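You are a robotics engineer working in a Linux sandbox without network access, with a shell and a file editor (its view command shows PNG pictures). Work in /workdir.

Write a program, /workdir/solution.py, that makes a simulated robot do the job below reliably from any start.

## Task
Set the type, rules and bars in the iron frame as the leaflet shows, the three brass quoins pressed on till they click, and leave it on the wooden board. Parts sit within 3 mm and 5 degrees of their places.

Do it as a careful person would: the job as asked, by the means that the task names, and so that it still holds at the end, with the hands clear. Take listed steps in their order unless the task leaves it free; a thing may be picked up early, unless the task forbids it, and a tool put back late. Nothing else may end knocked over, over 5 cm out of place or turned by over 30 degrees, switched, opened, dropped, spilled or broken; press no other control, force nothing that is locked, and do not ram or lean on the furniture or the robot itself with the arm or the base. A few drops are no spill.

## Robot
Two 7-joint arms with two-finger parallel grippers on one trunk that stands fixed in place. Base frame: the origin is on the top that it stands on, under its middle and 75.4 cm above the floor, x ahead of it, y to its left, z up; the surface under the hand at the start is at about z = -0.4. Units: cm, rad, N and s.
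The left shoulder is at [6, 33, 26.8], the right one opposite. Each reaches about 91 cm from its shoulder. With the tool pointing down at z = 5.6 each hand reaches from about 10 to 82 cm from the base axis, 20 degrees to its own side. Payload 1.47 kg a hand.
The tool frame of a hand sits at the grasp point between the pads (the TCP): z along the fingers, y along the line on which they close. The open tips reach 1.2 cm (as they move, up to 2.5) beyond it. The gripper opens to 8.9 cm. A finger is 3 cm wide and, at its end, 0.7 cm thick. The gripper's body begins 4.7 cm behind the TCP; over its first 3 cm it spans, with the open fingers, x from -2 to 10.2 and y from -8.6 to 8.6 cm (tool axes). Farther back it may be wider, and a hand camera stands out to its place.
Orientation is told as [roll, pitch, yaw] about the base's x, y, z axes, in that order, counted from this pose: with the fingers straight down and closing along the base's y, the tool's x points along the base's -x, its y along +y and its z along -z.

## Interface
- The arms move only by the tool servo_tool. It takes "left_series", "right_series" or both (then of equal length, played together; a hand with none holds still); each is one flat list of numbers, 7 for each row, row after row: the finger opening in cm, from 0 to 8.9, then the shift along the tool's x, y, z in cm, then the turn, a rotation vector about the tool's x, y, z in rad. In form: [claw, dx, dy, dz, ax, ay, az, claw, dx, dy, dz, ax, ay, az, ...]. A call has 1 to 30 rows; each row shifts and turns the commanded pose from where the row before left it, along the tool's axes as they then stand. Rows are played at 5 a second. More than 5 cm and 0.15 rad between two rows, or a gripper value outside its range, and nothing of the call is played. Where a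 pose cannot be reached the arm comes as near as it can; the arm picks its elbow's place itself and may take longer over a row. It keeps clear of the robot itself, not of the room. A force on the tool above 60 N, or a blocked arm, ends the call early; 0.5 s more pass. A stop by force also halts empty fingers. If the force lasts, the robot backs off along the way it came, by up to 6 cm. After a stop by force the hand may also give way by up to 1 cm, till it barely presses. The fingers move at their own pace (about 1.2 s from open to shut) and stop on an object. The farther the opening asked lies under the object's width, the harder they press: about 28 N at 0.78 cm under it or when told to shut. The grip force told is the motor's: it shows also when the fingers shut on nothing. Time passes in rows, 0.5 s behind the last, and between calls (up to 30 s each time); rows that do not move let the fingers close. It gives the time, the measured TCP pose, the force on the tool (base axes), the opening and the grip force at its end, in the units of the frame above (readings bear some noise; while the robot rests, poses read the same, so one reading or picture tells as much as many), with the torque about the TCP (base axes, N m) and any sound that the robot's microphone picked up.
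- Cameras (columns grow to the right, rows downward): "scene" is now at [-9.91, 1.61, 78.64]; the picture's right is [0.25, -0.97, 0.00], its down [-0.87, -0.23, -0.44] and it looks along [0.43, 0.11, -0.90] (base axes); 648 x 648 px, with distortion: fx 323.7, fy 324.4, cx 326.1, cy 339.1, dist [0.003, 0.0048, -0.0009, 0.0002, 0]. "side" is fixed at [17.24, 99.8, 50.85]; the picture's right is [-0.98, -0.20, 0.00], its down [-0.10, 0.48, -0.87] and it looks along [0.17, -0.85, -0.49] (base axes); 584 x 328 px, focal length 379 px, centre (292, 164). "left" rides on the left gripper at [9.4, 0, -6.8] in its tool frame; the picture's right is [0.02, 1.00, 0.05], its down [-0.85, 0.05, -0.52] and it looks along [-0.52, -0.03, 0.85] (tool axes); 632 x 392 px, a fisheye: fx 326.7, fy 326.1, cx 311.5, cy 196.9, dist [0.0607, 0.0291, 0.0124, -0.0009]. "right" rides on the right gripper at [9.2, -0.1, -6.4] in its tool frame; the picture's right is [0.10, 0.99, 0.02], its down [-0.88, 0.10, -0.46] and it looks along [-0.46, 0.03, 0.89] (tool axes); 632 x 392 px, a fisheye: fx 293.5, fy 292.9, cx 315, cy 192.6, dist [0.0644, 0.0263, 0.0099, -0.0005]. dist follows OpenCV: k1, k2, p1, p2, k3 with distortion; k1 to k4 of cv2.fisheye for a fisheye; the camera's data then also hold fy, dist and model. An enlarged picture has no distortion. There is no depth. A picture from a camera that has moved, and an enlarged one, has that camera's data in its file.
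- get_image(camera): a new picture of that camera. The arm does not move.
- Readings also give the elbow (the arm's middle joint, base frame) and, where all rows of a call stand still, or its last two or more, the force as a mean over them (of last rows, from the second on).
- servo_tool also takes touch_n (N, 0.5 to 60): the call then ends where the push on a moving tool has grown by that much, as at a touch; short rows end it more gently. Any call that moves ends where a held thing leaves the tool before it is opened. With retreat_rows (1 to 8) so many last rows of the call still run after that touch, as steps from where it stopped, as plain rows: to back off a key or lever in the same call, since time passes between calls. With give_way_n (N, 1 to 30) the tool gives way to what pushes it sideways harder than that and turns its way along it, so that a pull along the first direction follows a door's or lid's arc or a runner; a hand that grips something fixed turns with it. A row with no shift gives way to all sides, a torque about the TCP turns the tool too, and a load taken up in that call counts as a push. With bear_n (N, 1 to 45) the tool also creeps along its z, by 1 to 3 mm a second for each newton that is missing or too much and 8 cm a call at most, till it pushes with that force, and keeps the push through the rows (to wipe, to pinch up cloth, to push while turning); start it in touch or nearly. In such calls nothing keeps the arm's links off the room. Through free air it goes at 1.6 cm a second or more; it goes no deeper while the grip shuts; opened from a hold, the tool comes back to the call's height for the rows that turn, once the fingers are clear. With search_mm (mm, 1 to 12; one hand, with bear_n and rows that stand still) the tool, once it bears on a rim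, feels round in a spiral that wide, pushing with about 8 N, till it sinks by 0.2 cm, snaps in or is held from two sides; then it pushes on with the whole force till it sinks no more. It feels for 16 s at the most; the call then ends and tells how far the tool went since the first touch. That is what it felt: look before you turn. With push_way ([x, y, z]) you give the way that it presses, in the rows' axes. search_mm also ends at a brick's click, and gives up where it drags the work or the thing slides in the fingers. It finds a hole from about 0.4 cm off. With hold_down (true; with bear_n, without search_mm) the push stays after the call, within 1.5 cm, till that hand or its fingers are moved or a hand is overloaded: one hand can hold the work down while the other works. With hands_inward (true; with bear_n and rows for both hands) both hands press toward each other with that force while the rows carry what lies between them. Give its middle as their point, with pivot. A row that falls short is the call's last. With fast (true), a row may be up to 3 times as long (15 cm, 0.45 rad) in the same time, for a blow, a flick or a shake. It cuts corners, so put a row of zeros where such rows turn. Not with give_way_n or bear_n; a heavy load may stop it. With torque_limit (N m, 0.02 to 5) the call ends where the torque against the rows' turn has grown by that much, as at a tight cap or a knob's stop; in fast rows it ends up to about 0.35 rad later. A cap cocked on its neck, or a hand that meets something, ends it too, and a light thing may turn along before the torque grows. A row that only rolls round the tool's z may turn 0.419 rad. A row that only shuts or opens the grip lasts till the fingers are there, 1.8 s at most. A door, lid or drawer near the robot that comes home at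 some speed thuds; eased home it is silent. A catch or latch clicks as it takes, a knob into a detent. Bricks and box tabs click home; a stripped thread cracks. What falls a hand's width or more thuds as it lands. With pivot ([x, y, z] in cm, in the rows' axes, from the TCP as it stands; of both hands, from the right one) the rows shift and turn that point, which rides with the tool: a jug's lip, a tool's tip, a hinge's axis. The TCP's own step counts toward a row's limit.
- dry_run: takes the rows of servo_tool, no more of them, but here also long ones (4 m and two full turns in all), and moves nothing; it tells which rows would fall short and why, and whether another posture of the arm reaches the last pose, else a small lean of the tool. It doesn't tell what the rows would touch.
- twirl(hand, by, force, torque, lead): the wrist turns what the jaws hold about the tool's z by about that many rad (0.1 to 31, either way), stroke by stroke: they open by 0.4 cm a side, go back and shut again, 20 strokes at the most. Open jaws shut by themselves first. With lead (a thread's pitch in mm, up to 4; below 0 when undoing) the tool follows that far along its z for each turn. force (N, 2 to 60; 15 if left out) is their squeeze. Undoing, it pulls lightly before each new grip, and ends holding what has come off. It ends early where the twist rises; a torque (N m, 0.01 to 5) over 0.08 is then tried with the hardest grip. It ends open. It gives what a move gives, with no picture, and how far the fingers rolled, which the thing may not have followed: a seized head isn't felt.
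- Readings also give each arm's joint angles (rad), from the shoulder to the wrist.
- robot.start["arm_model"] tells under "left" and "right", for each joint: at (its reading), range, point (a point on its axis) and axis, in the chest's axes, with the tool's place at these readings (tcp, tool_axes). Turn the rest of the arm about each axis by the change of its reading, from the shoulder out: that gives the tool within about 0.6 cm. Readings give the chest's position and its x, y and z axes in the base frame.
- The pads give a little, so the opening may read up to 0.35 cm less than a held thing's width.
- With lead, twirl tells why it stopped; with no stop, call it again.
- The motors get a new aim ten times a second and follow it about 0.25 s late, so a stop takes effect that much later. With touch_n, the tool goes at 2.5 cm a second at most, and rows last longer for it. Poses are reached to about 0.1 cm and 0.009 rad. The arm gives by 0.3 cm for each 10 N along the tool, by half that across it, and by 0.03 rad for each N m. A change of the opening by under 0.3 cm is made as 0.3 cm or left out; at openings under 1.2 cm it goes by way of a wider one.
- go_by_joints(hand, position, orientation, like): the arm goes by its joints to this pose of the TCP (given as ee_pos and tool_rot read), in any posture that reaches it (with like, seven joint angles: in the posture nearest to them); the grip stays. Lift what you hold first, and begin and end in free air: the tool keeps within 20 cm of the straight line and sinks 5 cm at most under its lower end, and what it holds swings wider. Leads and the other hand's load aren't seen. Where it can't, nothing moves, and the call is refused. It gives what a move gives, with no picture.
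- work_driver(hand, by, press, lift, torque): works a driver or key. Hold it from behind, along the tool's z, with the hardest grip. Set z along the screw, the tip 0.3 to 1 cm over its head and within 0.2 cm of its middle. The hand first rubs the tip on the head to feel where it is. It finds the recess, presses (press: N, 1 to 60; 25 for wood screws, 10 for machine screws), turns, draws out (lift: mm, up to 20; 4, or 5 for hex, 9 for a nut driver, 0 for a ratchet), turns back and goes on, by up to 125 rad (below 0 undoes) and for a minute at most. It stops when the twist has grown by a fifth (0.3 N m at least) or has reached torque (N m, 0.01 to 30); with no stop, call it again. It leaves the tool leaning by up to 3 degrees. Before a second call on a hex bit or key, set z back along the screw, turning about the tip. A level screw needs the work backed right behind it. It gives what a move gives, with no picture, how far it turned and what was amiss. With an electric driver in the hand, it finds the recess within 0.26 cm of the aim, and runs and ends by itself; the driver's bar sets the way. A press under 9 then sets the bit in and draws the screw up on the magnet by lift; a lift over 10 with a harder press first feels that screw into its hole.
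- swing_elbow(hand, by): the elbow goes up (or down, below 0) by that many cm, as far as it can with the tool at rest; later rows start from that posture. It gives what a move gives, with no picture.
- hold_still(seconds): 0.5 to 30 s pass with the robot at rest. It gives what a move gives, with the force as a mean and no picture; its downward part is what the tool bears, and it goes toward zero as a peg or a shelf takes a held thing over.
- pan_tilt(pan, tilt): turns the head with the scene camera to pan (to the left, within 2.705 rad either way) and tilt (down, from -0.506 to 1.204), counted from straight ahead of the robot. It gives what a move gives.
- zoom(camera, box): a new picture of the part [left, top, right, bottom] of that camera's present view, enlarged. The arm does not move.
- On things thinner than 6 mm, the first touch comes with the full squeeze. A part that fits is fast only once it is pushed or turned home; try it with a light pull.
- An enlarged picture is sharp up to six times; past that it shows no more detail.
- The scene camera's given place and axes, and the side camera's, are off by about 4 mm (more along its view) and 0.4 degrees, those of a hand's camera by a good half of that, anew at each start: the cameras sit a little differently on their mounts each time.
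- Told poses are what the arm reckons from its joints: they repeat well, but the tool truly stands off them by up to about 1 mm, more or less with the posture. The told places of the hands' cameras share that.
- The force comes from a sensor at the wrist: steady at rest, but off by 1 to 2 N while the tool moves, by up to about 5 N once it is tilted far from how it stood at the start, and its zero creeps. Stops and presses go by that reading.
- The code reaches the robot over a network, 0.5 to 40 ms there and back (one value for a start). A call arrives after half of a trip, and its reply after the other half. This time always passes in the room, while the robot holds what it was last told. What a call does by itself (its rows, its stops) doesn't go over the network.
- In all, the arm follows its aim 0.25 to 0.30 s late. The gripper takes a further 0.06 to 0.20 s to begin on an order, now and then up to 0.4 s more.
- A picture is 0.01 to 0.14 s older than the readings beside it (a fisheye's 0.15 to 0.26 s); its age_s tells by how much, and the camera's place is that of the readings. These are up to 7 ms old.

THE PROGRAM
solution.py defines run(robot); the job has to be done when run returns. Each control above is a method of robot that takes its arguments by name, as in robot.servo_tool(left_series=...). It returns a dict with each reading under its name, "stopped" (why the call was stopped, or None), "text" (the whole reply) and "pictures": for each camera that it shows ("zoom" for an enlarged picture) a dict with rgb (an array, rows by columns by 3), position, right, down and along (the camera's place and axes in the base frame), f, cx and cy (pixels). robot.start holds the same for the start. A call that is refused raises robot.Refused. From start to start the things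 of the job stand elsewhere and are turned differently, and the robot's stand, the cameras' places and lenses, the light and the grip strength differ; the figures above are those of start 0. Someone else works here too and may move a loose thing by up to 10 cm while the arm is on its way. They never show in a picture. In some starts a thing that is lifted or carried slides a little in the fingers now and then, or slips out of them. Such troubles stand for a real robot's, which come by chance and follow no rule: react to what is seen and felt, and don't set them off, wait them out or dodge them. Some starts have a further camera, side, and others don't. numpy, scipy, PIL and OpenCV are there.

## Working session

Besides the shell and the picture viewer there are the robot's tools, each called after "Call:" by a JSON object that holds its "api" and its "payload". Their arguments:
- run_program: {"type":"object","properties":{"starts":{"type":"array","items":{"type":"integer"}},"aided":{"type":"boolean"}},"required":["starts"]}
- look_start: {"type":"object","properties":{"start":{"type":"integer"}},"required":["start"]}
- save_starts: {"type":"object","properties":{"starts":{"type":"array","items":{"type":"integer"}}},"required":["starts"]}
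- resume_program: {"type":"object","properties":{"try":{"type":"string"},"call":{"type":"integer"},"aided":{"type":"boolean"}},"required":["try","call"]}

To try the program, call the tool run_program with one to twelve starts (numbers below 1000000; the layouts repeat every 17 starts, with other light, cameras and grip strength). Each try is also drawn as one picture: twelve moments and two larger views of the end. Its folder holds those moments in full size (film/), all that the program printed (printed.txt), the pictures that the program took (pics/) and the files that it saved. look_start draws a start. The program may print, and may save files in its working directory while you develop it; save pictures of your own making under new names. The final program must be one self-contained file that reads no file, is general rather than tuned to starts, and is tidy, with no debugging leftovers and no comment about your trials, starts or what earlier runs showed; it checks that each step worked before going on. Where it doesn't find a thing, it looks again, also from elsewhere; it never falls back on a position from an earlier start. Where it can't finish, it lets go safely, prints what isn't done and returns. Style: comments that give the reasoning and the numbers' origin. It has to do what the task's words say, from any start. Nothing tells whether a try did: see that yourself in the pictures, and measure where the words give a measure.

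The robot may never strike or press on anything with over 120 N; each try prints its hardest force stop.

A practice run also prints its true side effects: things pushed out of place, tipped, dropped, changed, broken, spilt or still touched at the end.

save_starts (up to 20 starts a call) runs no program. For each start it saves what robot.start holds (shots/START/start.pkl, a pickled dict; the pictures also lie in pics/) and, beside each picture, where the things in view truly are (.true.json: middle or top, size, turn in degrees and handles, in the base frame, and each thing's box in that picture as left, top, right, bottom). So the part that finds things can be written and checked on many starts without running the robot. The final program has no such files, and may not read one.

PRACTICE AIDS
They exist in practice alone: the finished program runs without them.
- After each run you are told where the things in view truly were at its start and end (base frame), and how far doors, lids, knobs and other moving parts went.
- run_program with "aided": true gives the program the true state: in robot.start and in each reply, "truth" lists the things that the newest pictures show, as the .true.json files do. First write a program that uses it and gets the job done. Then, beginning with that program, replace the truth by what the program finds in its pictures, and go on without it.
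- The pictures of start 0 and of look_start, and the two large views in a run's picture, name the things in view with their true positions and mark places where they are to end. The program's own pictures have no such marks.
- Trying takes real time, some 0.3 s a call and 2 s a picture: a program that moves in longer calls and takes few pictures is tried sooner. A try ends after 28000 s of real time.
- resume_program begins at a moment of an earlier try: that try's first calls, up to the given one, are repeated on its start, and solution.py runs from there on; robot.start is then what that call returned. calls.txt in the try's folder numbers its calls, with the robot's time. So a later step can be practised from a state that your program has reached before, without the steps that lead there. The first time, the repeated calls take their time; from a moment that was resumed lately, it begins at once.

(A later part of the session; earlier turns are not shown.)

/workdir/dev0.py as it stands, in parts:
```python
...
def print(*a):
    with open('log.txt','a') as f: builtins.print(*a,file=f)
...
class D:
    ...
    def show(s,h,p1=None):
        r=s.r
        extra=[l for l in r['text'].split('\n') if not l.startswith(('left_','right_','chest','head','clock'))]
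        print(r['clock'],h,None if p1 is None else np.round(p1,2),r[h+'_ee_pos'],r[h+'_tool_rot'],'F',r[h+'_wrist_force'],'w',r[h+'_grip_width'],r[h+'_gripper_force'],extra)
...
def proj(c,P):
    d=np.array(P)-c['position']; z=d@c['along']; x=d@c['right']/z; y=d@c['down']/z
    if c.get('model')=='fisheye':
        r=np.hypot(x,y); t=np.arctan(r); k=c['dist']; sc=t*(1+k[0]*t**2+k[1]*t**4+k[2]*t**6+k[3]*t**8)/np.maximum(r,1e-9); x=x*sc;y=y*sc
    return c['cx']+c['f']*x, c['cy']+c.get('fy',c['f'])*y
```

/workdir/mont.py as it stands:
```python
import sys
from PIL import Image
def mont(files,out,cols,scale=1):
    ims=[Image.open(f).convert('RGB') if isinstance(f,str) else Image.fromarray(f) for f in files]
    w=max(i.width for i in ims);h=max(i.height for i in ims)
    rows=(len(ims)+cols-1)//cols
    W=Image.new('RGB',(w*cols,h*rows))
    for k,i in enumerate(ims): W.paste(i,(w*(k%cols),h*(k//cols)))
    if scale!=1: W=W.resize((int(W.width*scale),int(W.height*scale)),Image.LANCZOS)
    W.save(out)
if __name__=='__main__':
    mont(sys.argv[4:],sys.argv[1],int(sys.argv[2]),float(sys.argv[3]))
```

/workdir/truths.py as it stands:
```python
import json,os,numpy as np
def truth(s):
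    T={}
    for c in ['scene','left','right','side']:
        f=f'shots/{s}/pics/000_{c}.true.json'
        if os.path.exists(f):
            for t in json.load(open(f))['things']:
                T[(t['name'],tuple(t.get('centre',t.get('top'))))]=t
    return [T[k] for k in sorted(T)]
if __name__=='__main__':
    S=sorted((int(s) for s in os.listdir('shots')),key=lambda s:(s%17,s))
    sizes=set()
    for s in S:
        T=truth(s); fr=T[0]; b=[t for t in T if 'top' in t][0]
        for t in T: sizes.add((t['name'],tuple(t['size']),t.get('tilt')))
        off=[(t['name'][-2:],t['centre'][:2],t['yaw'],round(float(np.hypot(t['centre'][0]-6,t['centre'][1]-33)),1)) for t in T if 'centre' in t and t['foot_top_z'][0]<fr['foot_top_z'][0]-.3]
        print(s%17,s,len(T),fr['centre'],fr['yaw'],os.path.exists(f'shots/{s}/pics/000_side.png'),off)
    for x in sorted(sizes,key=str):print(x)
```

View /workdir/v/a.png

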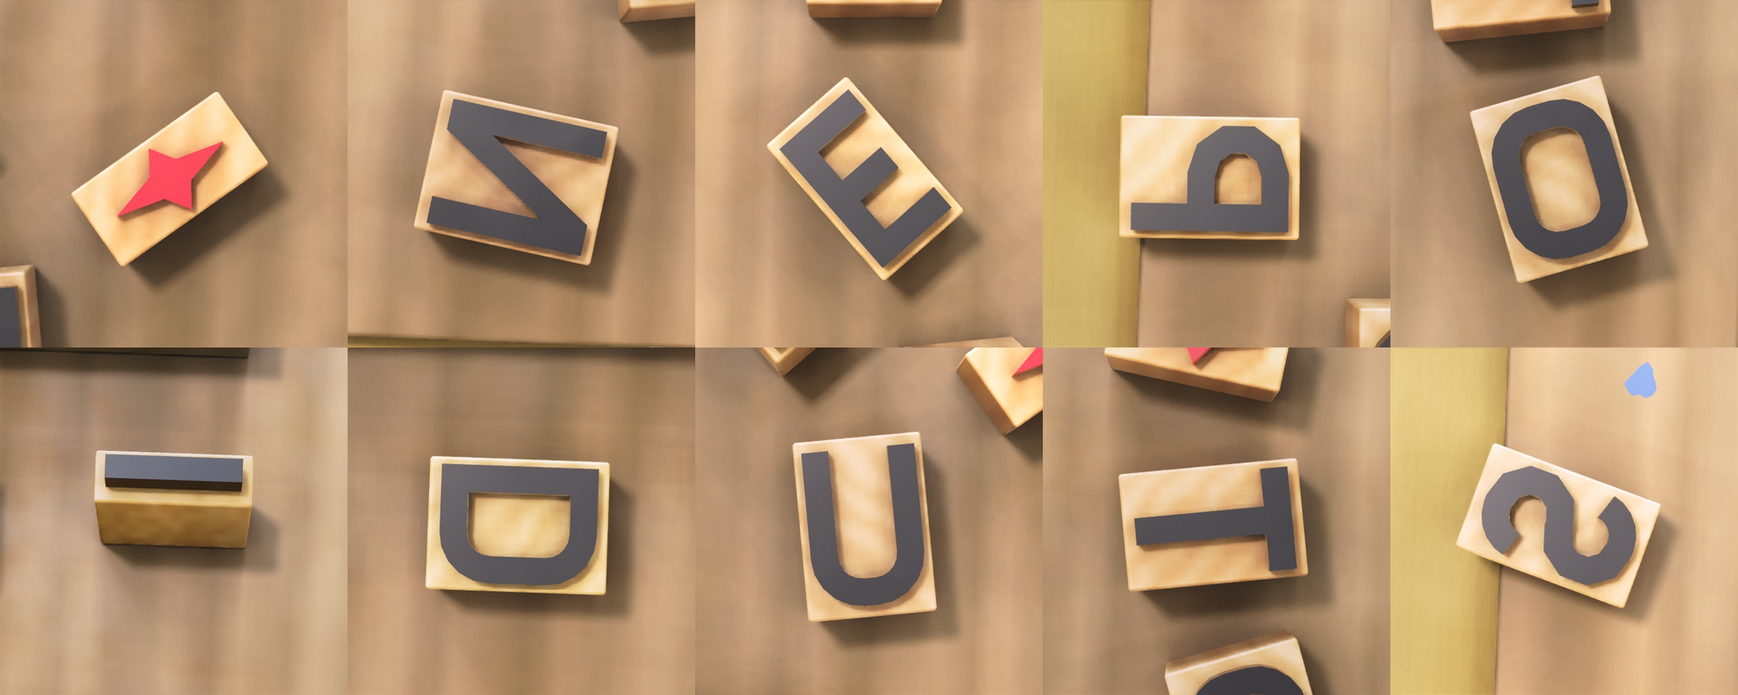

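View /workdir/v/b.png

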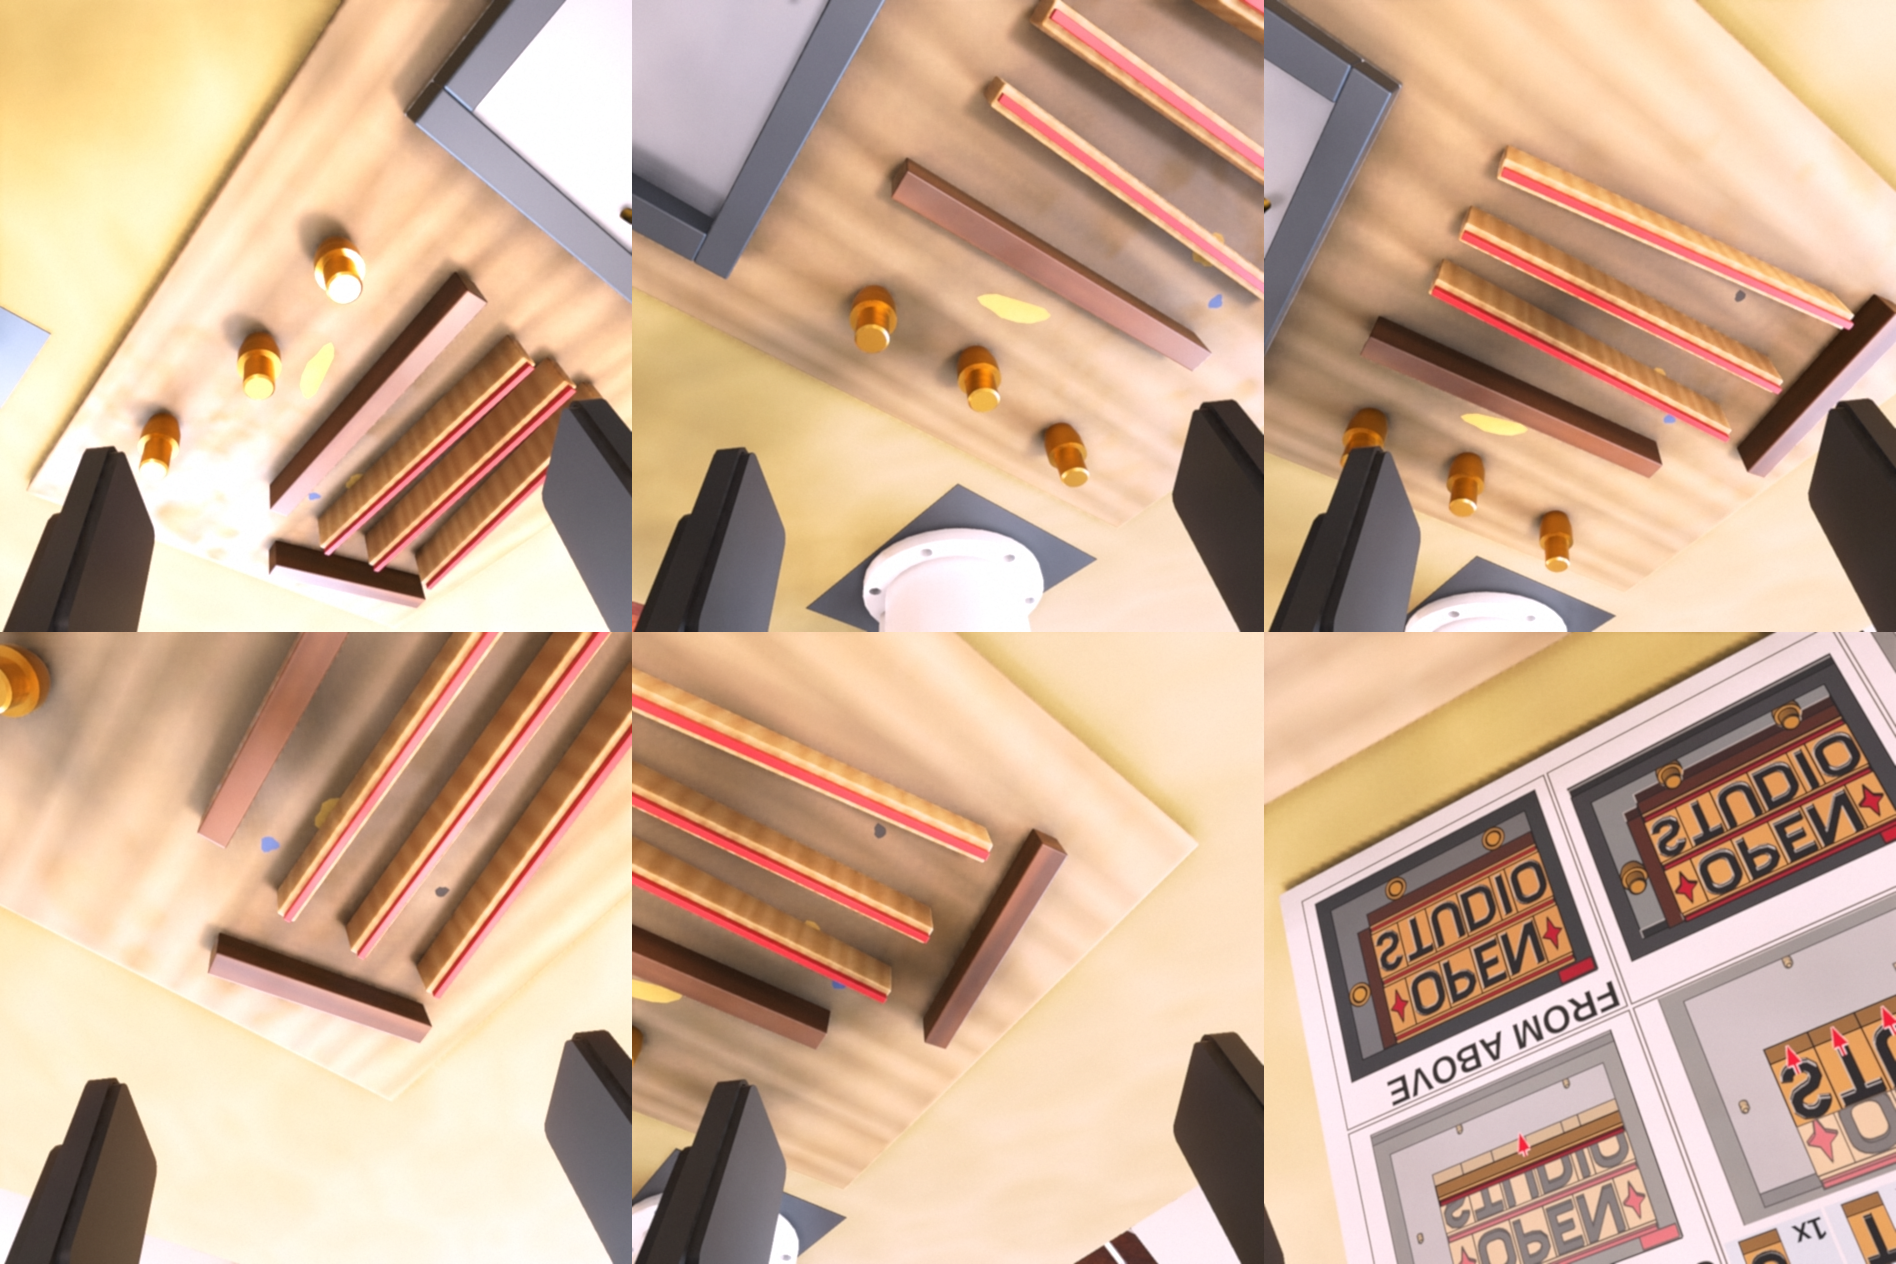

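```bash
cd /workdir; cat > meas.py <<'EOF'
import numpy as np, pickle, cv2
from scipy.spatial.transform import Rotation as Rot
from scipy.optimize import least_squares
from scipy.ndimage import map_coordinates
V=pickle.load(open('runs/005_start3/views.pkl','rb'))
def project(v,P,fix=np.zeros(6)):
    c=v[3]; Rt=v[2][1]
    R=np.array([c['right'],c['down'],c['along']]).T
    R=Rot.from_rotvec(Rt@fix[3:]).as_matrix()@R
    d=(P-c['position']-Rt@fix[:3])@R; x=d[...,0]/d[...,2]; y=d[...,1]/d[...,2]
    if c.get('model')=='fisheye':
        r=np.hypot(x,y); t=np.arctan(r); k=c['dist']; sc=t*(1+k[0]*t**2+k[1]*t**4+k[2]*t**6+k[3]*t**8)/np.maximum(r,1e-9); x=x*sc;y=y*sc
    return np.stack([c['cx']+c['f']*x-.5, c['cy']+c.get('fy',c['f'])*y-.5],-1)
def world(p,L): return L@Rot.from_euler('z',p[3]).as_matrix().T+p[:3]
def hits(v,W,W2,fix,reach):
    q=project(v,W,fix); t=project(v,W2,fix)-q; t/=np.linalg.norm(t,axis=1)[:,None]; n=np.c_[-t[:,1],t[:,0]]
    s=np.arange(-reach-1,reach+1.01,.25); Q=q[:,None]+s[None,:,None]*n[:,None]
    im=cv2.GaussianBlur(v[3]['rgb'].astype(np.float32),(0,0),.7)
    pr=np.stack([map_coordinates(im[...,k],[Q[...,1],Q[...,0]],order=3,mode='nearest') for k in range(3)],-1)
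    g=np.linalg.norm(pr[:,8:]-pr[:,:-8],axis=2); s=s[4:-4]; i=g.argmax(1)
    H,Wd=im.shape[:2]
    ok=(i>0)&(i<len(s)-1)&(g.max(1)>12)&(q[:,0]>4)&(q[:,1]>4)&(q[:,0]<Wd-5)&(q[:,1]<H-5)
    return q+s[i,None]*n,n,ok
def rect(w,l,z,n=25):
    c=np.array([[-w,-l],[w,-l],[w,l],[-w,l]])/2; t=np.linspace(.05,.95,n)[:,None]
    P=np.concatenate([c[i]+(c[(i+1)%4]-c[i])*t for i in range(4)]); T=np.repeat([[1,0,0],[0,1,0],[-1,0,0],[0,-1,0]],n,0)
    return np.c_[P,np.full(len(P),z)],T
def ortho(v,p,w,l,z,fix,res=.02):
    x,y=np.meshgrid(np.arange(-w/2,w/2+1e-6,res),np.arange(l/2,-l/2-1e-6,-res))
    q=project(v,world(p,np.stack([x,y,x*0+z],-1)),fix).astype(np.float32)
    return cv2.remap(v[3]['rgb'],q[...,0],q[...,1],cv2.INTER_CUBIC)
if __name__=='__main__':
    def model(x):
        a=[rect(22.2,x[10],2),rect(x[11],x[12],2),rect(x[11],x[12],x[13])]
        return np.concatenate([i[0] for i in a]),np.concatenate([i[1] for i in a])
    x=np.r_[27.5,2.7,.85,np.radians(-86),np.zeros(6),16.9,19.4,14.1,.4]
    for reach in (8,6,4,3,2,2):
        L,T=model(x); H=[]
        for v in V[:6]:
            q,n,ok=hits(v,world(x,L),world(x,L+.01*T),x[4:10],reach)
            N=world(x,L+np.cross([0,0,1],T))-world(x,L); face=((v[3]['position']-world(x,L))*N).sum(1)>2
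            ok[200:]&=face[200:]&(reach<5); H.append((q,n,ok))
        def res(x,split=False):
            L,T=model(x)
            r=[((project(v,world(x,L),x[4:10])-q)*n).sum(1)[ok] for v,(q,n,ok) in zip(V,H)]
            return r if split else np.concatenate(r+[x[4:7]/.2,x[7:10]/.004])
        x=least_squares(res,x,loss='cauchy',f_scale=reach/4).x
        print(np.round(x[:3],3),np.degrees(x[3]).round(2),x[4:7].round(3),np.degrees(x[7:10]).round(2),x[10:].round(3),[(len(r),float(np.median(abs(r)).round(2))) for r in res(x,True)])
    np.save('calib3.npy',x)
    import mont
    mont.mont([ortho(v,x,24,19,1.2,x[4:10],.04) for v in (V[1],V[3],V[2])],'v/a.png',3)
    ims=[]
    for v in V[6:16]:
        t=v[0]; p=np.r_[t['centre'][:2],x[2],np.radians(t['yaw']),t['size'][:2]]
        for reach in (9,5,3):
            L,T=rect(p[4],p[5],1.95); q,n,ok=hits(v,world(p,L),world(p,L+.01*T),x[4:10],reach)
            p=least_squares(lambda p:((project(v,world(p,rect(p[4],p[5],1.95)[0]),x[4:10])-q)*n).sum(1)[ok],p,loss='cauchy').x
        o=ortho(v,p,4,5,2.33,x[4:10],.01); ims.append(o)
        m=(o[...,1]<145).astype(np.uint8); hw=int(p[4]*50)-10; m[:,:200-hw]=0; m[:,200+hw:]=0; m[:50]=0; m[450:]=0
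        cs,_=cv2.findContours(m,cv2.RETR_LIST,cv2.CHAIN_APPROX_NONE)
        print(t['name'],(p[:2]-t['centre'][:2]).round(2),p[4:].round(2))
        for c in cs:
            if cv2.contourArea(c)>3000:
                a=cv2.approxPolyDP(c,2.5,True)[:,0]; print('   ',' '.join(f'{(i-200)},{(250-j)}' for i,j in a))
    mont.mont(ims,'v/b.png',10,.45)
EOF
python3 meas.py
```

```text
[27.532  2.726  1.036] -85.73 [-0.069 -0.013  0.008] [ 0.06  0.11 -0.61] [16.91  19.459 14.125  0.4  ] [(176, 0.55), (172, 0.59), (196, 0.98), (183, 0.52), (194, 0.9), (200, 0.79)]
[27.54   2.716  0.978] -86.15 [-0.054  0.039  0.078] [ 0.04  0.07 -0.27] [16.908 19.468 14.181  0.4  ] [(189, 0.32), (171, 0.44), (183, 0.52), (178, 0.49), (189, 0.68), (191, 0.4)]
[27.535  2.71  -3.77 ] -85.96 [-0.047  0.049  4.833] [ 0.15  0.04 -0.45] [16.913 19.462 14.188  0.571] [(270, 0.25), (237, 0.36), (273, 0.23), (251, 0.41), (275, 0.45), (275, 0.2)]
[27.536  2.708 -4.613] -85.89 [-0.049  0.032  5.682] [ 0.14  0.03 -0.52] [16.914 19.456 14.189  0.573] [(269, 0.24), (230, 0.35), (273, 0.24), (245, 0.47), (273, 0.45), (273, 0.25)]
[27.541  2.705 -6.481] -85.81 [-0.067  0.027  7.547] [ 0.16  0.05 -0.61] [16.928 19.446 14.187  0.579] [(269, 0.28), (223, 0.32), (263, 0.25), (245, 0.36), (259, 0.28), (263, 0.24)]
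[27.542  2.705 -6.896] -85.77 [-0.072  0.025  7.959] [ 0.18  0.05 -0.65] [16.931 19.446 14.189  0.581] [(269, 0.26), (222, 0.28), (264, 0.25), (244, 0.34), (252, 0.25), (262, 0.25)]
star ornament [-0.01  0.01] [2.09 4.2 ]
    -94,200 -94,-135 -91,-131 -89,-142 -84,-139 -85,-143 -72,-149 -74,-153 -50,-166 -51,-170 -53,-168 -51,-171 -44,-169 -44,-174 -41,-172 -35,-181 -30,-180 -33,-183 -26,-184 -17,-199 93,-199 93,200
wood letter n [-0.01 -0.02] [3.44 4.36]
    -162,200 -162,-199 161,-199 161,200 118,200 116,194 112,197 105,191 105,196 99,190 93,195 92,186 88,190 85,185 67,183 65,177 68,173 65,171 57,175 61,171 53,173 49,168 44,171 34,163 30,167 32,161 23,160 17,164 2,157 -11,177 -15,200
wood letter e [0. 0.] [2.5 4.2]
    -46,48 -2,9 -16,14 -9,0 -14,-1 -10,-6 -15,-13 -20,-11 -19,-6 -26,-23 -32,-29 -34,-25 -32,-32 -35,-34 -36,-30 -38,-36 -40,-33 -38,-40 -45,-36 -43,-40 -50,-42 -54,-35 -63,-31 -61,-23 -60,-29 -59,-25 -56,-26 -63,-21 -66,-27 -68,-24 -77,-26 -81,-22 -79,-18 -85,-20 -89,-16 -90,-7 -86,-8 -82,0 -79,-6 -79,9 -60,26 -47,21 -56,30 -50,28 -52,37 -47,37
    114,200 -115,200 -115,-199 -5,-199 -5,-184 2,-175 1,-161 6,-155 1,-152 11,-139 6,-132 9,-129 14,-136 14,-132 18,-135 17,-132 22,-131 15,-131 15,-122 22,-127 19,-119 22,-116 25,-120 31,-118 31,-113 36,-110 35,-103 30,-103 27,-113 20,-113 26,-108 24,-102 19,-102 25,-100 20,-85 25,-83 29,-86 33,-82 33,-68 28,-82 22,-74 27,-72 24,-69 21,-73 18,-71 22,-63 28,-63 27,-67 30,-65 27,-59 38,-60 36,-56 35,-59 30,-57 35,-51 41,-57 39,-72 35,-72 38,-77 35,-78 40,-77 42,-70 39,-67 49,-59 43,-56 43,-51 51,-49 54,-61 54,-54 72,-65 67,-58 70,-57 69,-52 114,-91
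wood letter p [0. 0.] [2.8 4.2]
    -126,178 -130,175 -130,-58 -127,-53 -124,-59 -125,-54 -121,-54 -121,-50 -118,-54 -115,-52 -115,-56 -99,-57 -98,-62 -79,-60 -83,-57 -78,-52 -75,-55 -74,-51 -67,-51 -64,-57 -62,-53 -58,-58 -47,-58 -46,-62 -41,-59 -41,-63 -38,-59 -25,-60 -20,-54 -17,-57 -10,-51 -7,-55 2,-51 8,-55 11,-25 14,-130 -130,-125 -130,-156 -115,-157 -114,-161 -117,-161 -109,-163 -113,-162 -112,-159 -107,-164 -105,-158 -101,-164 -88,-158 -85,-166 -66,-162 -64,-169 -68,-170 -70,-165 -71,-168 -66,-173 -64,-169 -62,-173 -54,-170 -42,-178 -38,-171 -29,-179 -8,-179 6,-174 5,-170 9,-173 14,-149 16,-199 129,-199 129,200 6,200 7,108 5,148 1,152 1,148 -6,146 -13,150 -17,146 -16,151 -21,152 -21,157 -28,158 -25,163 -31,162 -39,169 -41,164 -49,168 -47,171 -54,170 -57,165 -63,170 -73,168 -78,172 -77,176 -81,171 -86,173 -85,176 -94,171 -99,174 -115,173 -119,178 -122,174
wood letter o [5.76 5.92] [ 3.55 21.63]
    -167,200 -167,-199 166,-199 166,200
wood letter i [0. 0.] [1.4 4.2]
    59,-67 54,-79 47,-74 48,-78 34,-87 11,-90 0,-102 -3,-98 1,-96 2,-88 0,-93 -3,-88 -7,-89 -13,-101 -27,-100 -27,-95 -32,-100 -33,-96 -53,-91 -54,-95 -60,-92 -60,-164 -56,-164 -53,-158 -50,-163 -42,-160 -37,-163 -33,-159 -27,-164 -19,-157 -18,-162 -13,-161 -12,-165 -9,-162 9,-164 15,-159 20,-163 25,-160 33,-163 37,-158 40,-166 45,-165 44,-169 50,-162 53,-168 54,-163 59,-162
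wood letter d [0. 0.] [3.1 4.2]
    -6,150 -4,145 6,147 9,141 17,144 17,148 21,143 35,141 34,146 40,150 44,148 40,143 51,143 53,139 58,141 56,135 64,138 70,134 79,135 86,141 89,132 92,137 96,132 106,136 110,133 110,139 116,137 113,136 114,131 121,135 123,132 125,138 132,138 134,133 140,135 144,127 144,163 140,163 144,166 144,175 138,168 139,173 135,175 133,170 131,176 132,170 127,169 130,167 134,171 135,167 128,162 115,176 112,175 113,169 103,163 93,171 88,166 77,168 77,172 70,172 72,176 65,173 66,169 72,168 65,165 62,176 58,178 60,174 56,174 56,170 46,181 44,165 47,163 43,163 42,155 40,167 37,169 39,165 32,162 33,173 20,180 22,167 17,164 23,168 28,162 9,158 2,160 1,153
    -145,200 -145,-199 1,-199 -1,-116 0,-134 4,-141 15,-140 18,-146 20,-140 23,-145 44,-141 52,-146 49,-150 60,-153 49,-155 54,-167 61,-161 63,-166 82,-157 83,-151 71,-153 77,-154 71,-160 70,-156 66,-156 69,-157 67,-160 61,-156 63,-151 64,-154 66,-149 68,-153 70,-150 64,-144 66,-142 72,-147 75,-145 74,-150 88,-143 84,-149 86,-155 90,-154 95,-162 91,-163 89,-170 86,-168 87,-160 76,-168 79,-160 73,-169 76,-173 85,-169 89,-172 87,-176 93,-178 100,-171 94,-172 95,-164 101,-162 104,-165 105,-161 113,-161 115,-165 110,-170 102,-169 95,-179 115,-168 121,-169 119,-162 114,-160 119,-153 123,-167 128,-168 130,-174 128,-179 124,-179 129,-180 131,-176 135,-179 137,-165 141,-166 139,-170 144,-170 144,81 136,84 137,87 144,86 144,92 138,91 138,95 136,89 142,89 134,83 132,89 127,85 125,89 128,91 121,85 119,89 117,76 113,81 107,81 112,78 111,73 100,76 99,70 94,71 97,76 79,71 78,75 71,63 54,62 49,56 42,57 45,55 39,54 38,50 35,54 33,49 27,52 20,38 16,40 14,37 11,44 4,41 1,44 -2,41 2,42 7,35 -1,38 -6,33 -6,-3 -14,200
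wood letter u [10.67  0.64] [21.63  4.79]
    -200,200 -200,-199 200,-199 200,200
wood letter t [-0.08 -0.01] [2.8  4.24]
    -130,200 -130,-199 129,-199 129,200 -42,200 -53,156 -51,120 -41,73 -28,39 -5,11 10,4 6,-59 -37,-69 -61,-62 -57,-57 -58,-27 -66,-1 -75,69 -87,106 -92,154 -103,200
wood letter s [0. 0.] [2.6 4.2]
    -66,200 44,-99 -120,-150 -120,-162 -117,-158 -93,-151 -88,-155 -87,-150 -79,-148 -77,-153 -68,-149 -71,-147 -66,-143 -58,-144 -45,-135 -40,-137 -37,-131 -13,-122 -5,-125 -7,-123 -2,-117 8,-113 15,-114 3,-121 22,-116 43,-105 44,-100 81,-198 119,-199 119,200
```

View /workdir/v/a.png

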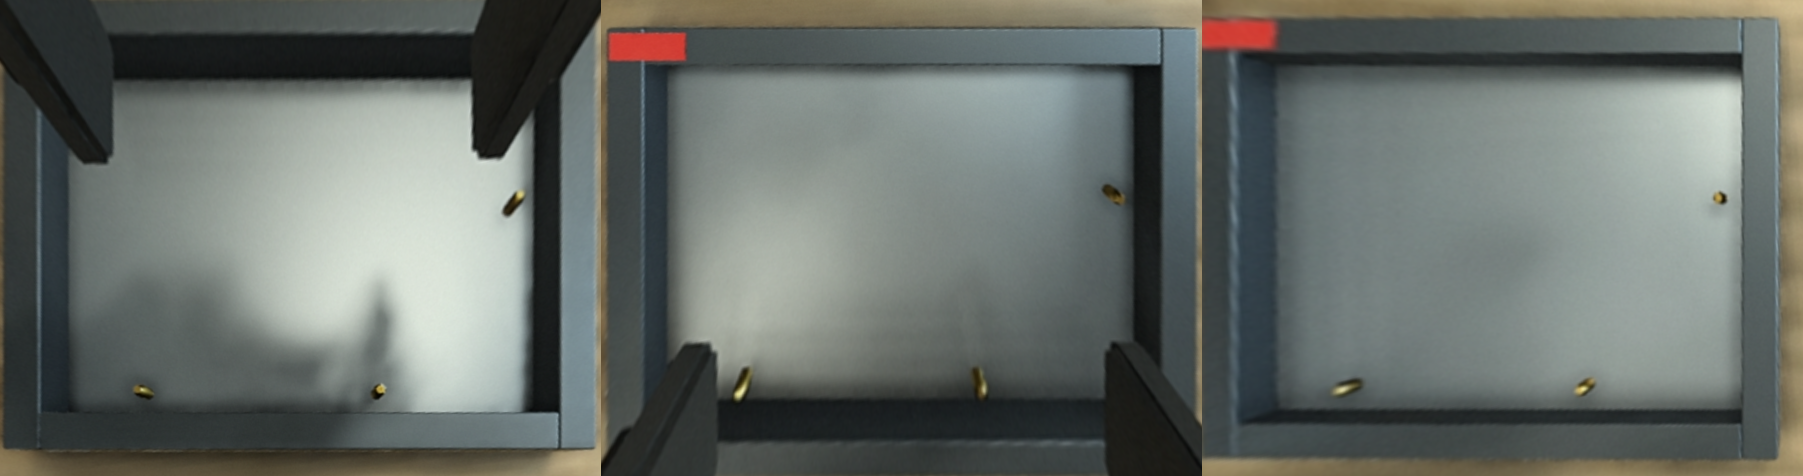

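View /workdir/v/b.png

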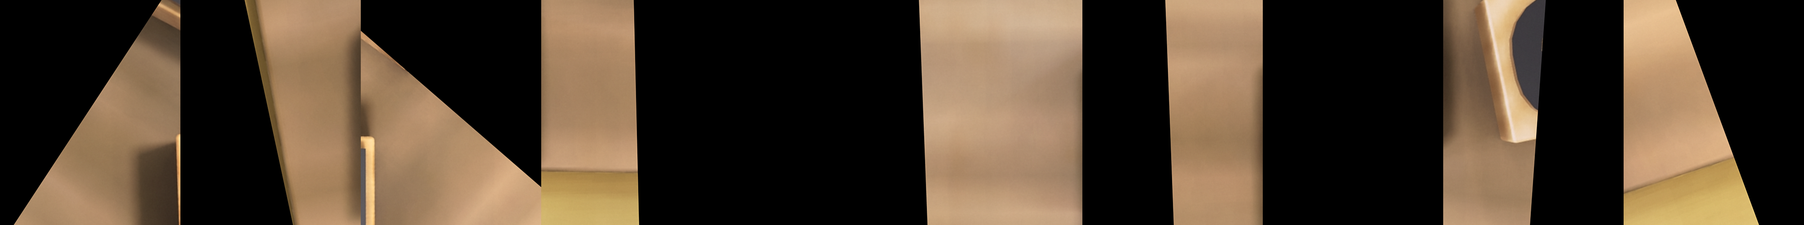

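```bash
cd /workdir; sed -i 's|x=least_squares(res,x,loss=.cauchy.,f_scale=reach/4).x|lo=np.full(14,-99.);hi=-lo;lo[2:4]=.83,np.radians(-86.4);hi[2:4]=.86,np.radians(-85.9);x=least_squares(res,x,loss="cauchy",f_scale=reach/4,bounds=(lo,hi)).x|' meas.py; python3 meas.py | cut -c1-330 | tail -n +5
```

```text
[27.529  2.708  0.83 ] -86.26 [-0.013  0.091  0.258] [ 0.13 -0.04 -0.16] [16.907 19.443 14.176  0.573] [(270, 0.25), (225, 0.28), (268, 0.23), (223, 0.32), (266, 0.51), (263, 0.24)]
[27.529  2.705  0.83 ] -86.27 [-0.011  0.092  0.263] [ 0.12 -0.04 -0.14] [16.906 19.434 14.174  0.574] [(270, 0.25), (229, 0.25), (265, 0.24), (220, 0.29), (266, 0.51), (260, 0.24)]
star ornament [-0.33 -0.09] [3.3  6.58]
    -38,200 -64,119 -79,54 -140,9 -150,-1 -151,-10 -78,-67 -68,-96 -54,-164 -42,-198 10,-199 47,-60 130,-4 132,1 75,41 59,58 60,54 52,58 53,63 46,69 10,200
wood letter n [-3.4  -1.91] [23.72 30.17]
    -200,200 -200,-199 200,-199 200,200
wood letter e [-0.81 -0.24] [ 7.   11.75]
    118,200 117,172 110,158 91,150 80,152 62,147 62,-87 101,-88 109,-93 109,-124 117,-139 117,-146 110,-149 110,-154 117,-160 115,-189 118,-199 200,-199 200,200
wood letter p [-0.26 -0.09] [4.36 6.42]
wood letter o [-0.36 -0.08] [5.14 6.74]
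    154,200 154,-199 198,-199 200,197 198,200
wood letter i [  1.38 -15.03] [2.81 8.45]
    117,200 117,-199 129,-199 129,200
    -105,200 -103,-19 -108,-144 -104,-199 95,-199 95,200
wood letter d [0.15 0.08] [2.01 2.72]
    -90,-132 -90,-177 -66,-178 -63,-182 -33,-178 -23,-182 -22,-179 -19,-182 2,-180 3,-183 18,-179 21,-184 36,-187 42,-192 47,-190 51,-194 55,-190 60,-193 64,-189 69,-199 89,-199 89,-132
    -30,64 -14,67 37,63 39,-56 36,-70 30,-75 -23,-74 -32,-69 -45,-52 -47,43 -43,56
    -56,102 -73,85 -90,52 -90,-72 -81,-89 -63,-107 -10,-116 -8,-119 86,-115 86,115 -34,113
    89,200 64,197 62,178 50,174 49,170 45,176 44,169 36,170 34,163 33,166 18,167 16,162 3,161 2,157 -3,161 -16,160 -20,163 -35,157 -40,159 -59,154 -60,157 -69,151 -70,154 -73,150 -75,152 -81,145 -84,148 -90,144 -90,135 88,134
wood letter u [-1.85 -0.72] [14.4  20.15]
wood letter t [-0.33 -0.07] [3.9  5.96]
    -169,200 -169,178 -165,166 -129,162 -102,164 -103,167 -73,167 -72,164 -87,163 -64,157 -55,150 -51,137 -47,138 -44,-199 69,-199 66,-140 71,-64 67,-22 70,82 76,128 88,146 96,146 102,140 112,147 129,142 139,145 142,152 165,164 184,184 184,200
wood letter s [-10.94  -4.67] [ 68.36 110.28]
    -200,200 -200,-199 200,-199 200,200
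```

View /workdir/v/b.png

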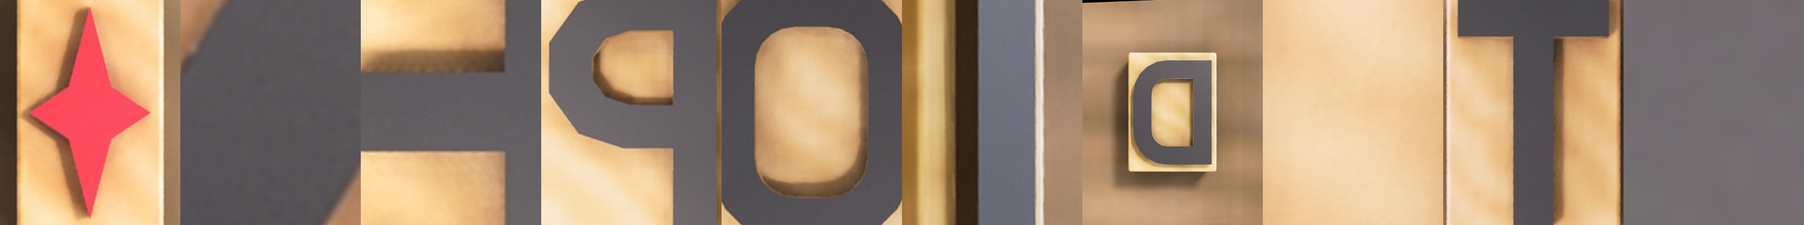

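```bash
cd /workdir; sed -i 's|.sum(1)\[ok\],p,loss=.cauchy.).x|.sum(1)[ok],p,loss="cauchy",bounds=(p-[.3,.3,.001,.05,.2,.2],p+[.3,.3,.001,.05,.2,.2])).x|' meas.py; python3 meas.py | cut -c1-400 | tail -n +7
cat > m2.py <<'EOF'
from meas import *
import mont
v=V[-1]
src=np.float32([[332,326],[87,449],[52,271],[273,158]]); S=40
dst=np.float32([[0,0],[22.2,0],[22.2,16.9],[0,16.9]])*S+20
a=cv2.warpPerspective(v[3]['rgb'],cv2.getPerspectiveTransform(src,dst),(930,720),flags=cv2.INTER_CUBIC)
b=cv2.resize(cv2.imread('runs/002_start14/pics/012_zoom.png')[380:540,110:450,::-1],None,fx=2.7,fy=2.7,interpolation=cv2.INTER_CUBIC)
mont.mont([a,b],'v/a.png',2)
x=np.load('calib3.npy')
for g in ((-6.3,-6.1),(3.1,-6.1),(8.6,1.6)):
    A=[];B=[]
    for v in V[:6]:
        p=np.r_[world(x,np.r_[g,0]),x[3]]
        o=ortho(v,p,2,2,1.0,x[4:10]).astype(float); m=np.clip(np.log((o[...,0]+8)/(o[...,2]+8))-.1,0,.3)
        if m.sum()<30: continue
        j,i=np.indices(m.shape); c=np.array([(i*m).sum()/m.sum()*.02-1,1-(j*m).sum()/m.sum()*.02])+g
        e=Rot.from_euler('z',-x[3]).apply(v[3]['position']-x[:3])-np.r_[g,1]
        print(g,c.round(2),(e[:2]/e[2]).round(2), 'extent',np.ptp(i[m>.15])*.02,np.ptp(j[m>.15])*.02)
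EOF
python3 m2.py
```

```text
star ornament [-0.03 -0.  ] [2.11 4.2 ]
    -7,148 -22,139 -49,36 -91,4 -95,-6 -50,-41 -23,-135 -15,-145 0,-148 30,-38 84,0 38,37 33,37 23,62 1,147
wood letter n [ 0.02 -0.06] [3.3 4.2]
    -145,180 -145,174 -155,164 -155,-175 -151,-185 -132,-193 -105,-193 -89,-190 -83,-182 -74,-181 -11,-81 -10,-85 -5,-85 0,-77 -5,-70 11,-43 34,-39 40,-33 39,-26 44,-26 48,-12 52,-14 59,-1 65,-8 68,-37 67,-160 72,-187 81,-192 105,-193 125,-189 132,-181 144,-181 145,179 74,180 52,158 42,136 11,95 -19,39 -27,30 -40,35 -52,27 -49,23 -51,13 -43,4 -53,-7 -66,7 -62,8 -64,14 -70,11 -74,14 -70,15 -74,33 -
wood letter e [-0.02 -0.  ] [2.51 4.21]
    -88,192 -105,180 -105,119 26,118 37,104 43,75 42,59 34,53 -51,47 -69,38 -74,31 -74,-30 37,-31 42,-48 41,-91 24,-97 -67,-98 -95,-103 -105,-119 -105,-179 104,-180 105,180 99,193 75,197 -58,197
wood letter p [0.01 0.02] [2.86 4.2 ]
    43,116 56,99 60,103 61,29 59,27 55,33 46,24 7,22 -21,33 -38,52 -44,67 -43,84 -36,98 -26,107 1,116
    -75,160 -118,102 -118,27 -73,-32 -10,-52 60,-53 61,-179 122,-180 131,-166 131,175 111,187 61,185 74,183 64,181 18,182 16,186 5,186
wood letter o [-0.01  0.03] [3.2 4.2]
    -40,115 -6,117 -8,113 4,117 6,113 10,118 41,115 61,101 59,98 66,75 67,-20 64,-51 55,-74 42,-86 28,-92 19,-91 6,-96 -41,-95 -56,-90 -74,-73 -71,-56 -75,-59 -74,-50 -69,-50 -64,-36 -69,-26 -70,-10 -75,-6 -77,59 -73,70 -57,88 -55,106
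    -73,192 -102,173 -127,147 -131,112 -136,110 -137,95 -146,78 -147,25 -142,11 -145,-10 -141,-19 -145,-35 -141,-37 -142,-59 -135,-101 -118,-134 -93,-159 -61,-175 -10,-181 31,-180 60,-175 92,-159 118,-133 135,-99 141,-60 141,66 135,101 119,132 101,154 78,176 53,190 23,198 -27,198
wood letter i [-0.03  0.01] [1.4 4.2]
    33,180 -52,177 -59,166 -59,-182 -46,-189 -24,-189 -11,-181 34,-178
    50,200 48,190 45,200 46,-151 46,-145 50,-146 53,-141 58,-150 58,199
wood letter d [-0.04 -0.02] [3.11 4.21]
    -49,98 -30,103 51,101 58,97 61,-81 56,-110 50,-116 -35,-116 -52,-106 -70,-82 -73,-65 -73,65 -66,88
    -88,158 -114,132 -141,79 -145,53 -144,-91 -141,-112 -124,-143 -113,-156 -91,-171 -63,-173 -47,-180 -16,-182 -13,-186 39,-188 60,-182 135,-180 135,179 -25,180 -55,175
wood letter u [-0.03  0.  ] [3.  4.2]
    -129,180 -130,-71 -125,-100 -109,-132 -65,-173 -36,-187 -4,-194 30,-194 58,-188 92,-172 128,-122 139,-50 138,158 131,161 130,180 68,179 68,-63 65,-81 58,-95 44,-108 30,-115 -9,-118 -30,-115 -52,-101 -50,-98 -56,-81 -56,80 -60,163 -69,180
wood letter t [-0.05 -0.01] [2.75 4.2 ]
    126,189 -74,191 -93,188 -100,181 -118,179 -118,119 -94,114 -51,117 -61,114 -45,110 -32,93 -31,-180 30,-180 47,-162 47,1 51,81 62,102 72,98 79,103 83,100 97,101 99,106 126,125
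wood letter s [ 0.01 -0.03] [2.61 4.2 ]
    19,186 -31,178 -61,165 -84,145 -100,121 -107,99 -48,79 -40,99 -28,111 -1,118 29,109 45,87 44,67 35,55 13,45 -6,42 -67,13 -106,-41 -106,-107 -69,-159 -2,-180 38,-174 62,-163 79,-149 100,-119 107,-87 104,-81 69,-70 56,-70 36,-93 7,-102 -22,-93 -37,-72 -40,-55 -28,-40 67,-12 106,41 106,111 109,122 67,173
(-6.3, -6.1) [-6.4  -6.07] [ 0.35 -0.15] extent 0.7000000000000001 0.52
(-6.3, -6.1) [-6.41 -6.09] [ 0.53 -0.23] extent 0.8 0.56
(-6.3, -6.1) [-6.38 -6.08] [0.97 0.35] extent 1.08 0.64
(-6.3, -6.1) [-6.45 -6.06] [0.4  1.09] extent 0.8200000000000001 1.42
(-6.3, -6.1) [-6.43 -6.07] [0.26 0.69] extent 0.64 1.04
(-6.3, -6.1) [-6.5  -6.03] [-0.31  0.28] extent 0.6 0.6
(3.1, -6.1) [ 3.16 -6.08] [-0.12 -0.15] extent 0.48 0.48
(3.1, -6.1) [ 3.12 -6.09] [-0.19 -0.23] extent 0.56 0.56
(3.1, -6.1) [ 3.23 -6.03] [0.48 0.35] extent 0.78 0.7000000000000001
(3.1, -6.1) [ 3.15 -6.  ] [-0.27  1.09] extent 0.68 1.34
(3.1, -6.1) [ 3.18 -6.02] [-0.17  0.69] extent 0.5 0.88
(3.1, -6.1) [ 3.12 -6.07] [-0.8   0.28] extent 0.92 0.6
(8.6, 1.6) [8.6  1.47] [-0.4  -0.54] extent 0.5 0.52
(8.6, 1.6) [8.65 1.58] [-0.61 -0.82] extent 0.8 0.9400000000000001
(8.6, 1.6) [8.67 1.6 ] [ 0.19 -0.05] extent 0.48 0.46
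(8.6, 1.6) [8.63 1.67] [-0.66  0.54] extent 0.88 0.76
(8.6, 1.6) [8.6  1.67] [-0.42  0.34] extent 0.68 0.64
(8.6, 1.6) [8.62 1.57] [-1.09 -0.12] extent 1.18 0.48
```

View /workdir/v/b.png

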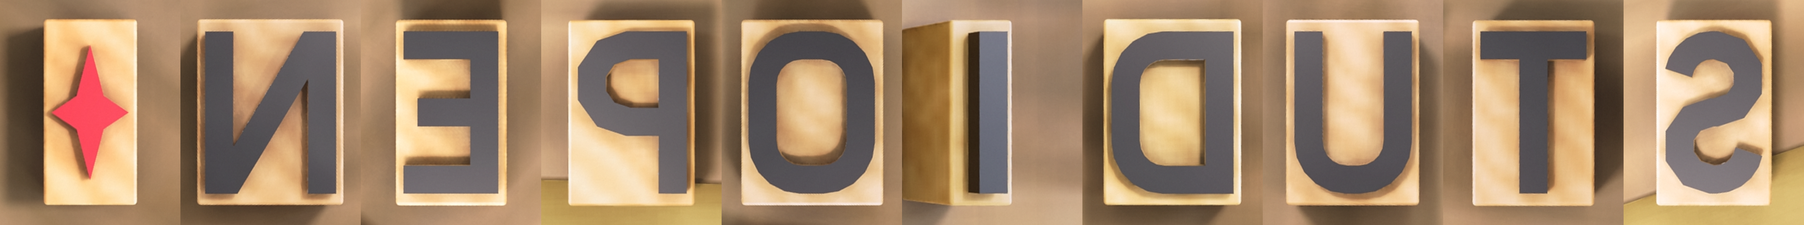

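View /workdir/v/a.png

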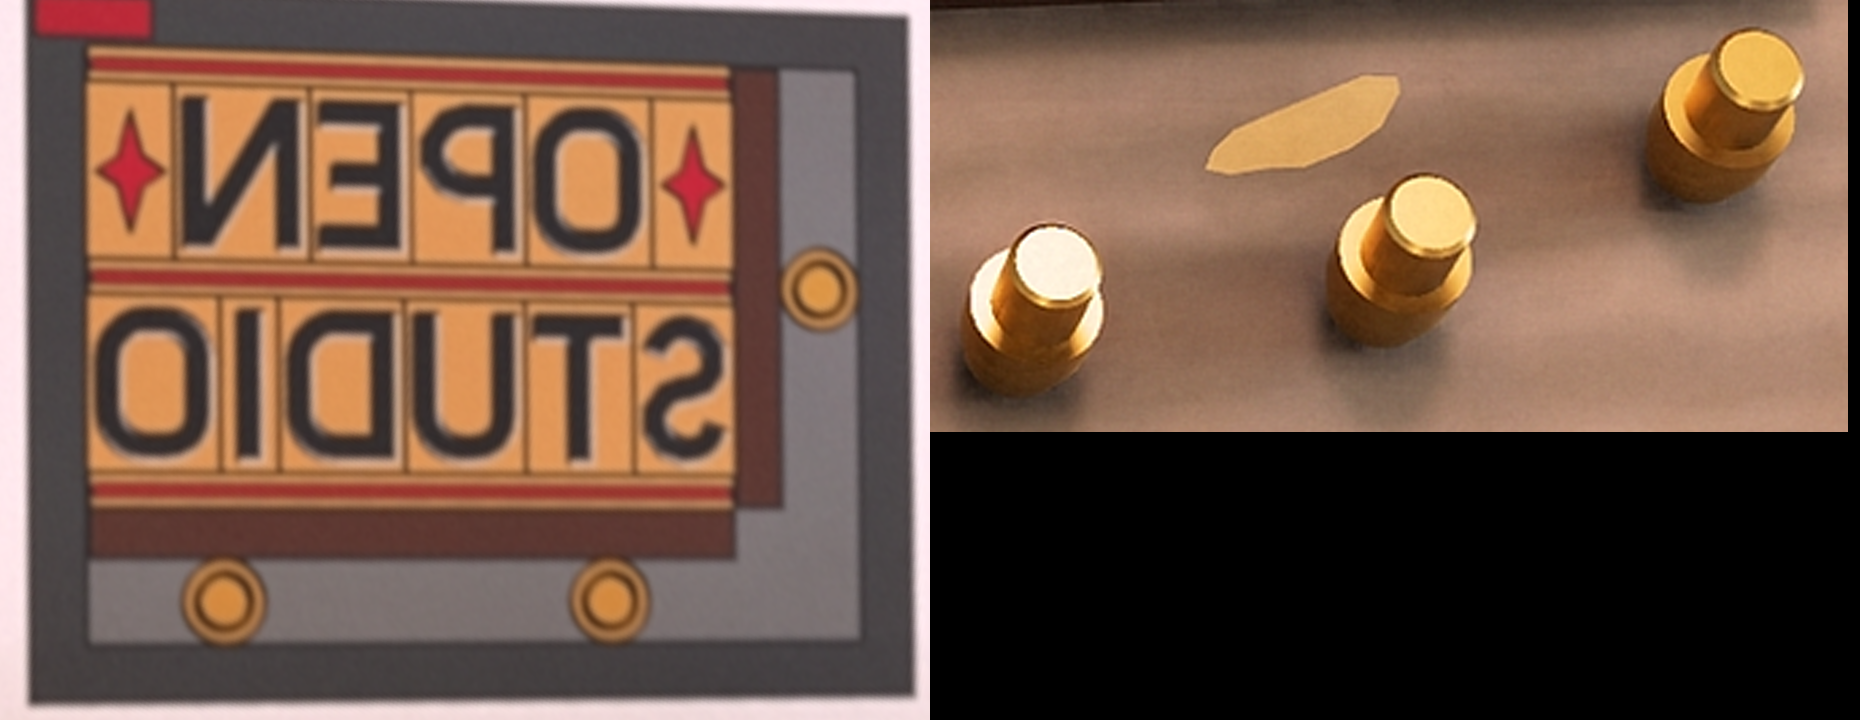

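```bash
cd /workdir
cat dev0.py > solution.py; cat >> solution.py <<'EOF'
def run(robot):
    d=D(robot); r=robot.start
    for h,s in (('left',1),('right',-1)):
        az=np.radians(60); P=[6+36*np.cos(az),s*(33+36*np.sin(az)),22]
        try: d.r=robot.go_by_joints(hand=h,position=P,orientation=[0,0,s*(az+np.pi/2)],like=[-az,-.1,0,2.1,0,1.1,-1.57])
        except robot.Refused as e: print('refused',e)
        d.show(h); print(r[h+'_joint angles'],d.r[h+'_joint angles'])
    robot.pan_tilt(pan=0,tilt=1.15)
    c=robot.get_image(camera='scene')['pictures']['scene']
    for y in (38,0,-38):
        q=np.array([proj(c,[x,y+dy,2]) for x in(-3,53) for dy in(-27,27)])
        robot.zoom(camera='scene',box=[*map(float,q.min(0).clip(0,648)),*map(float,q.max(0).clip(0,648))])
    fr=[t for t in r['truth'] if t['name']=='iron frame'][0]
    a=np.radians(fr['yaw']); ey=np.array([-np.sin(a),np.cos(a),0]); C=np.array(fr['centre'])
    u,v=proj(c,C+ey*27+[0,0,11]); k=c['f']*.29
    robot.zoom(camera='scene',box=[u-k,v-k,u+k,v+k])
    json.dump(r['truth'],open('truth.json','w'))
EOF
```

```text
(no output)
```

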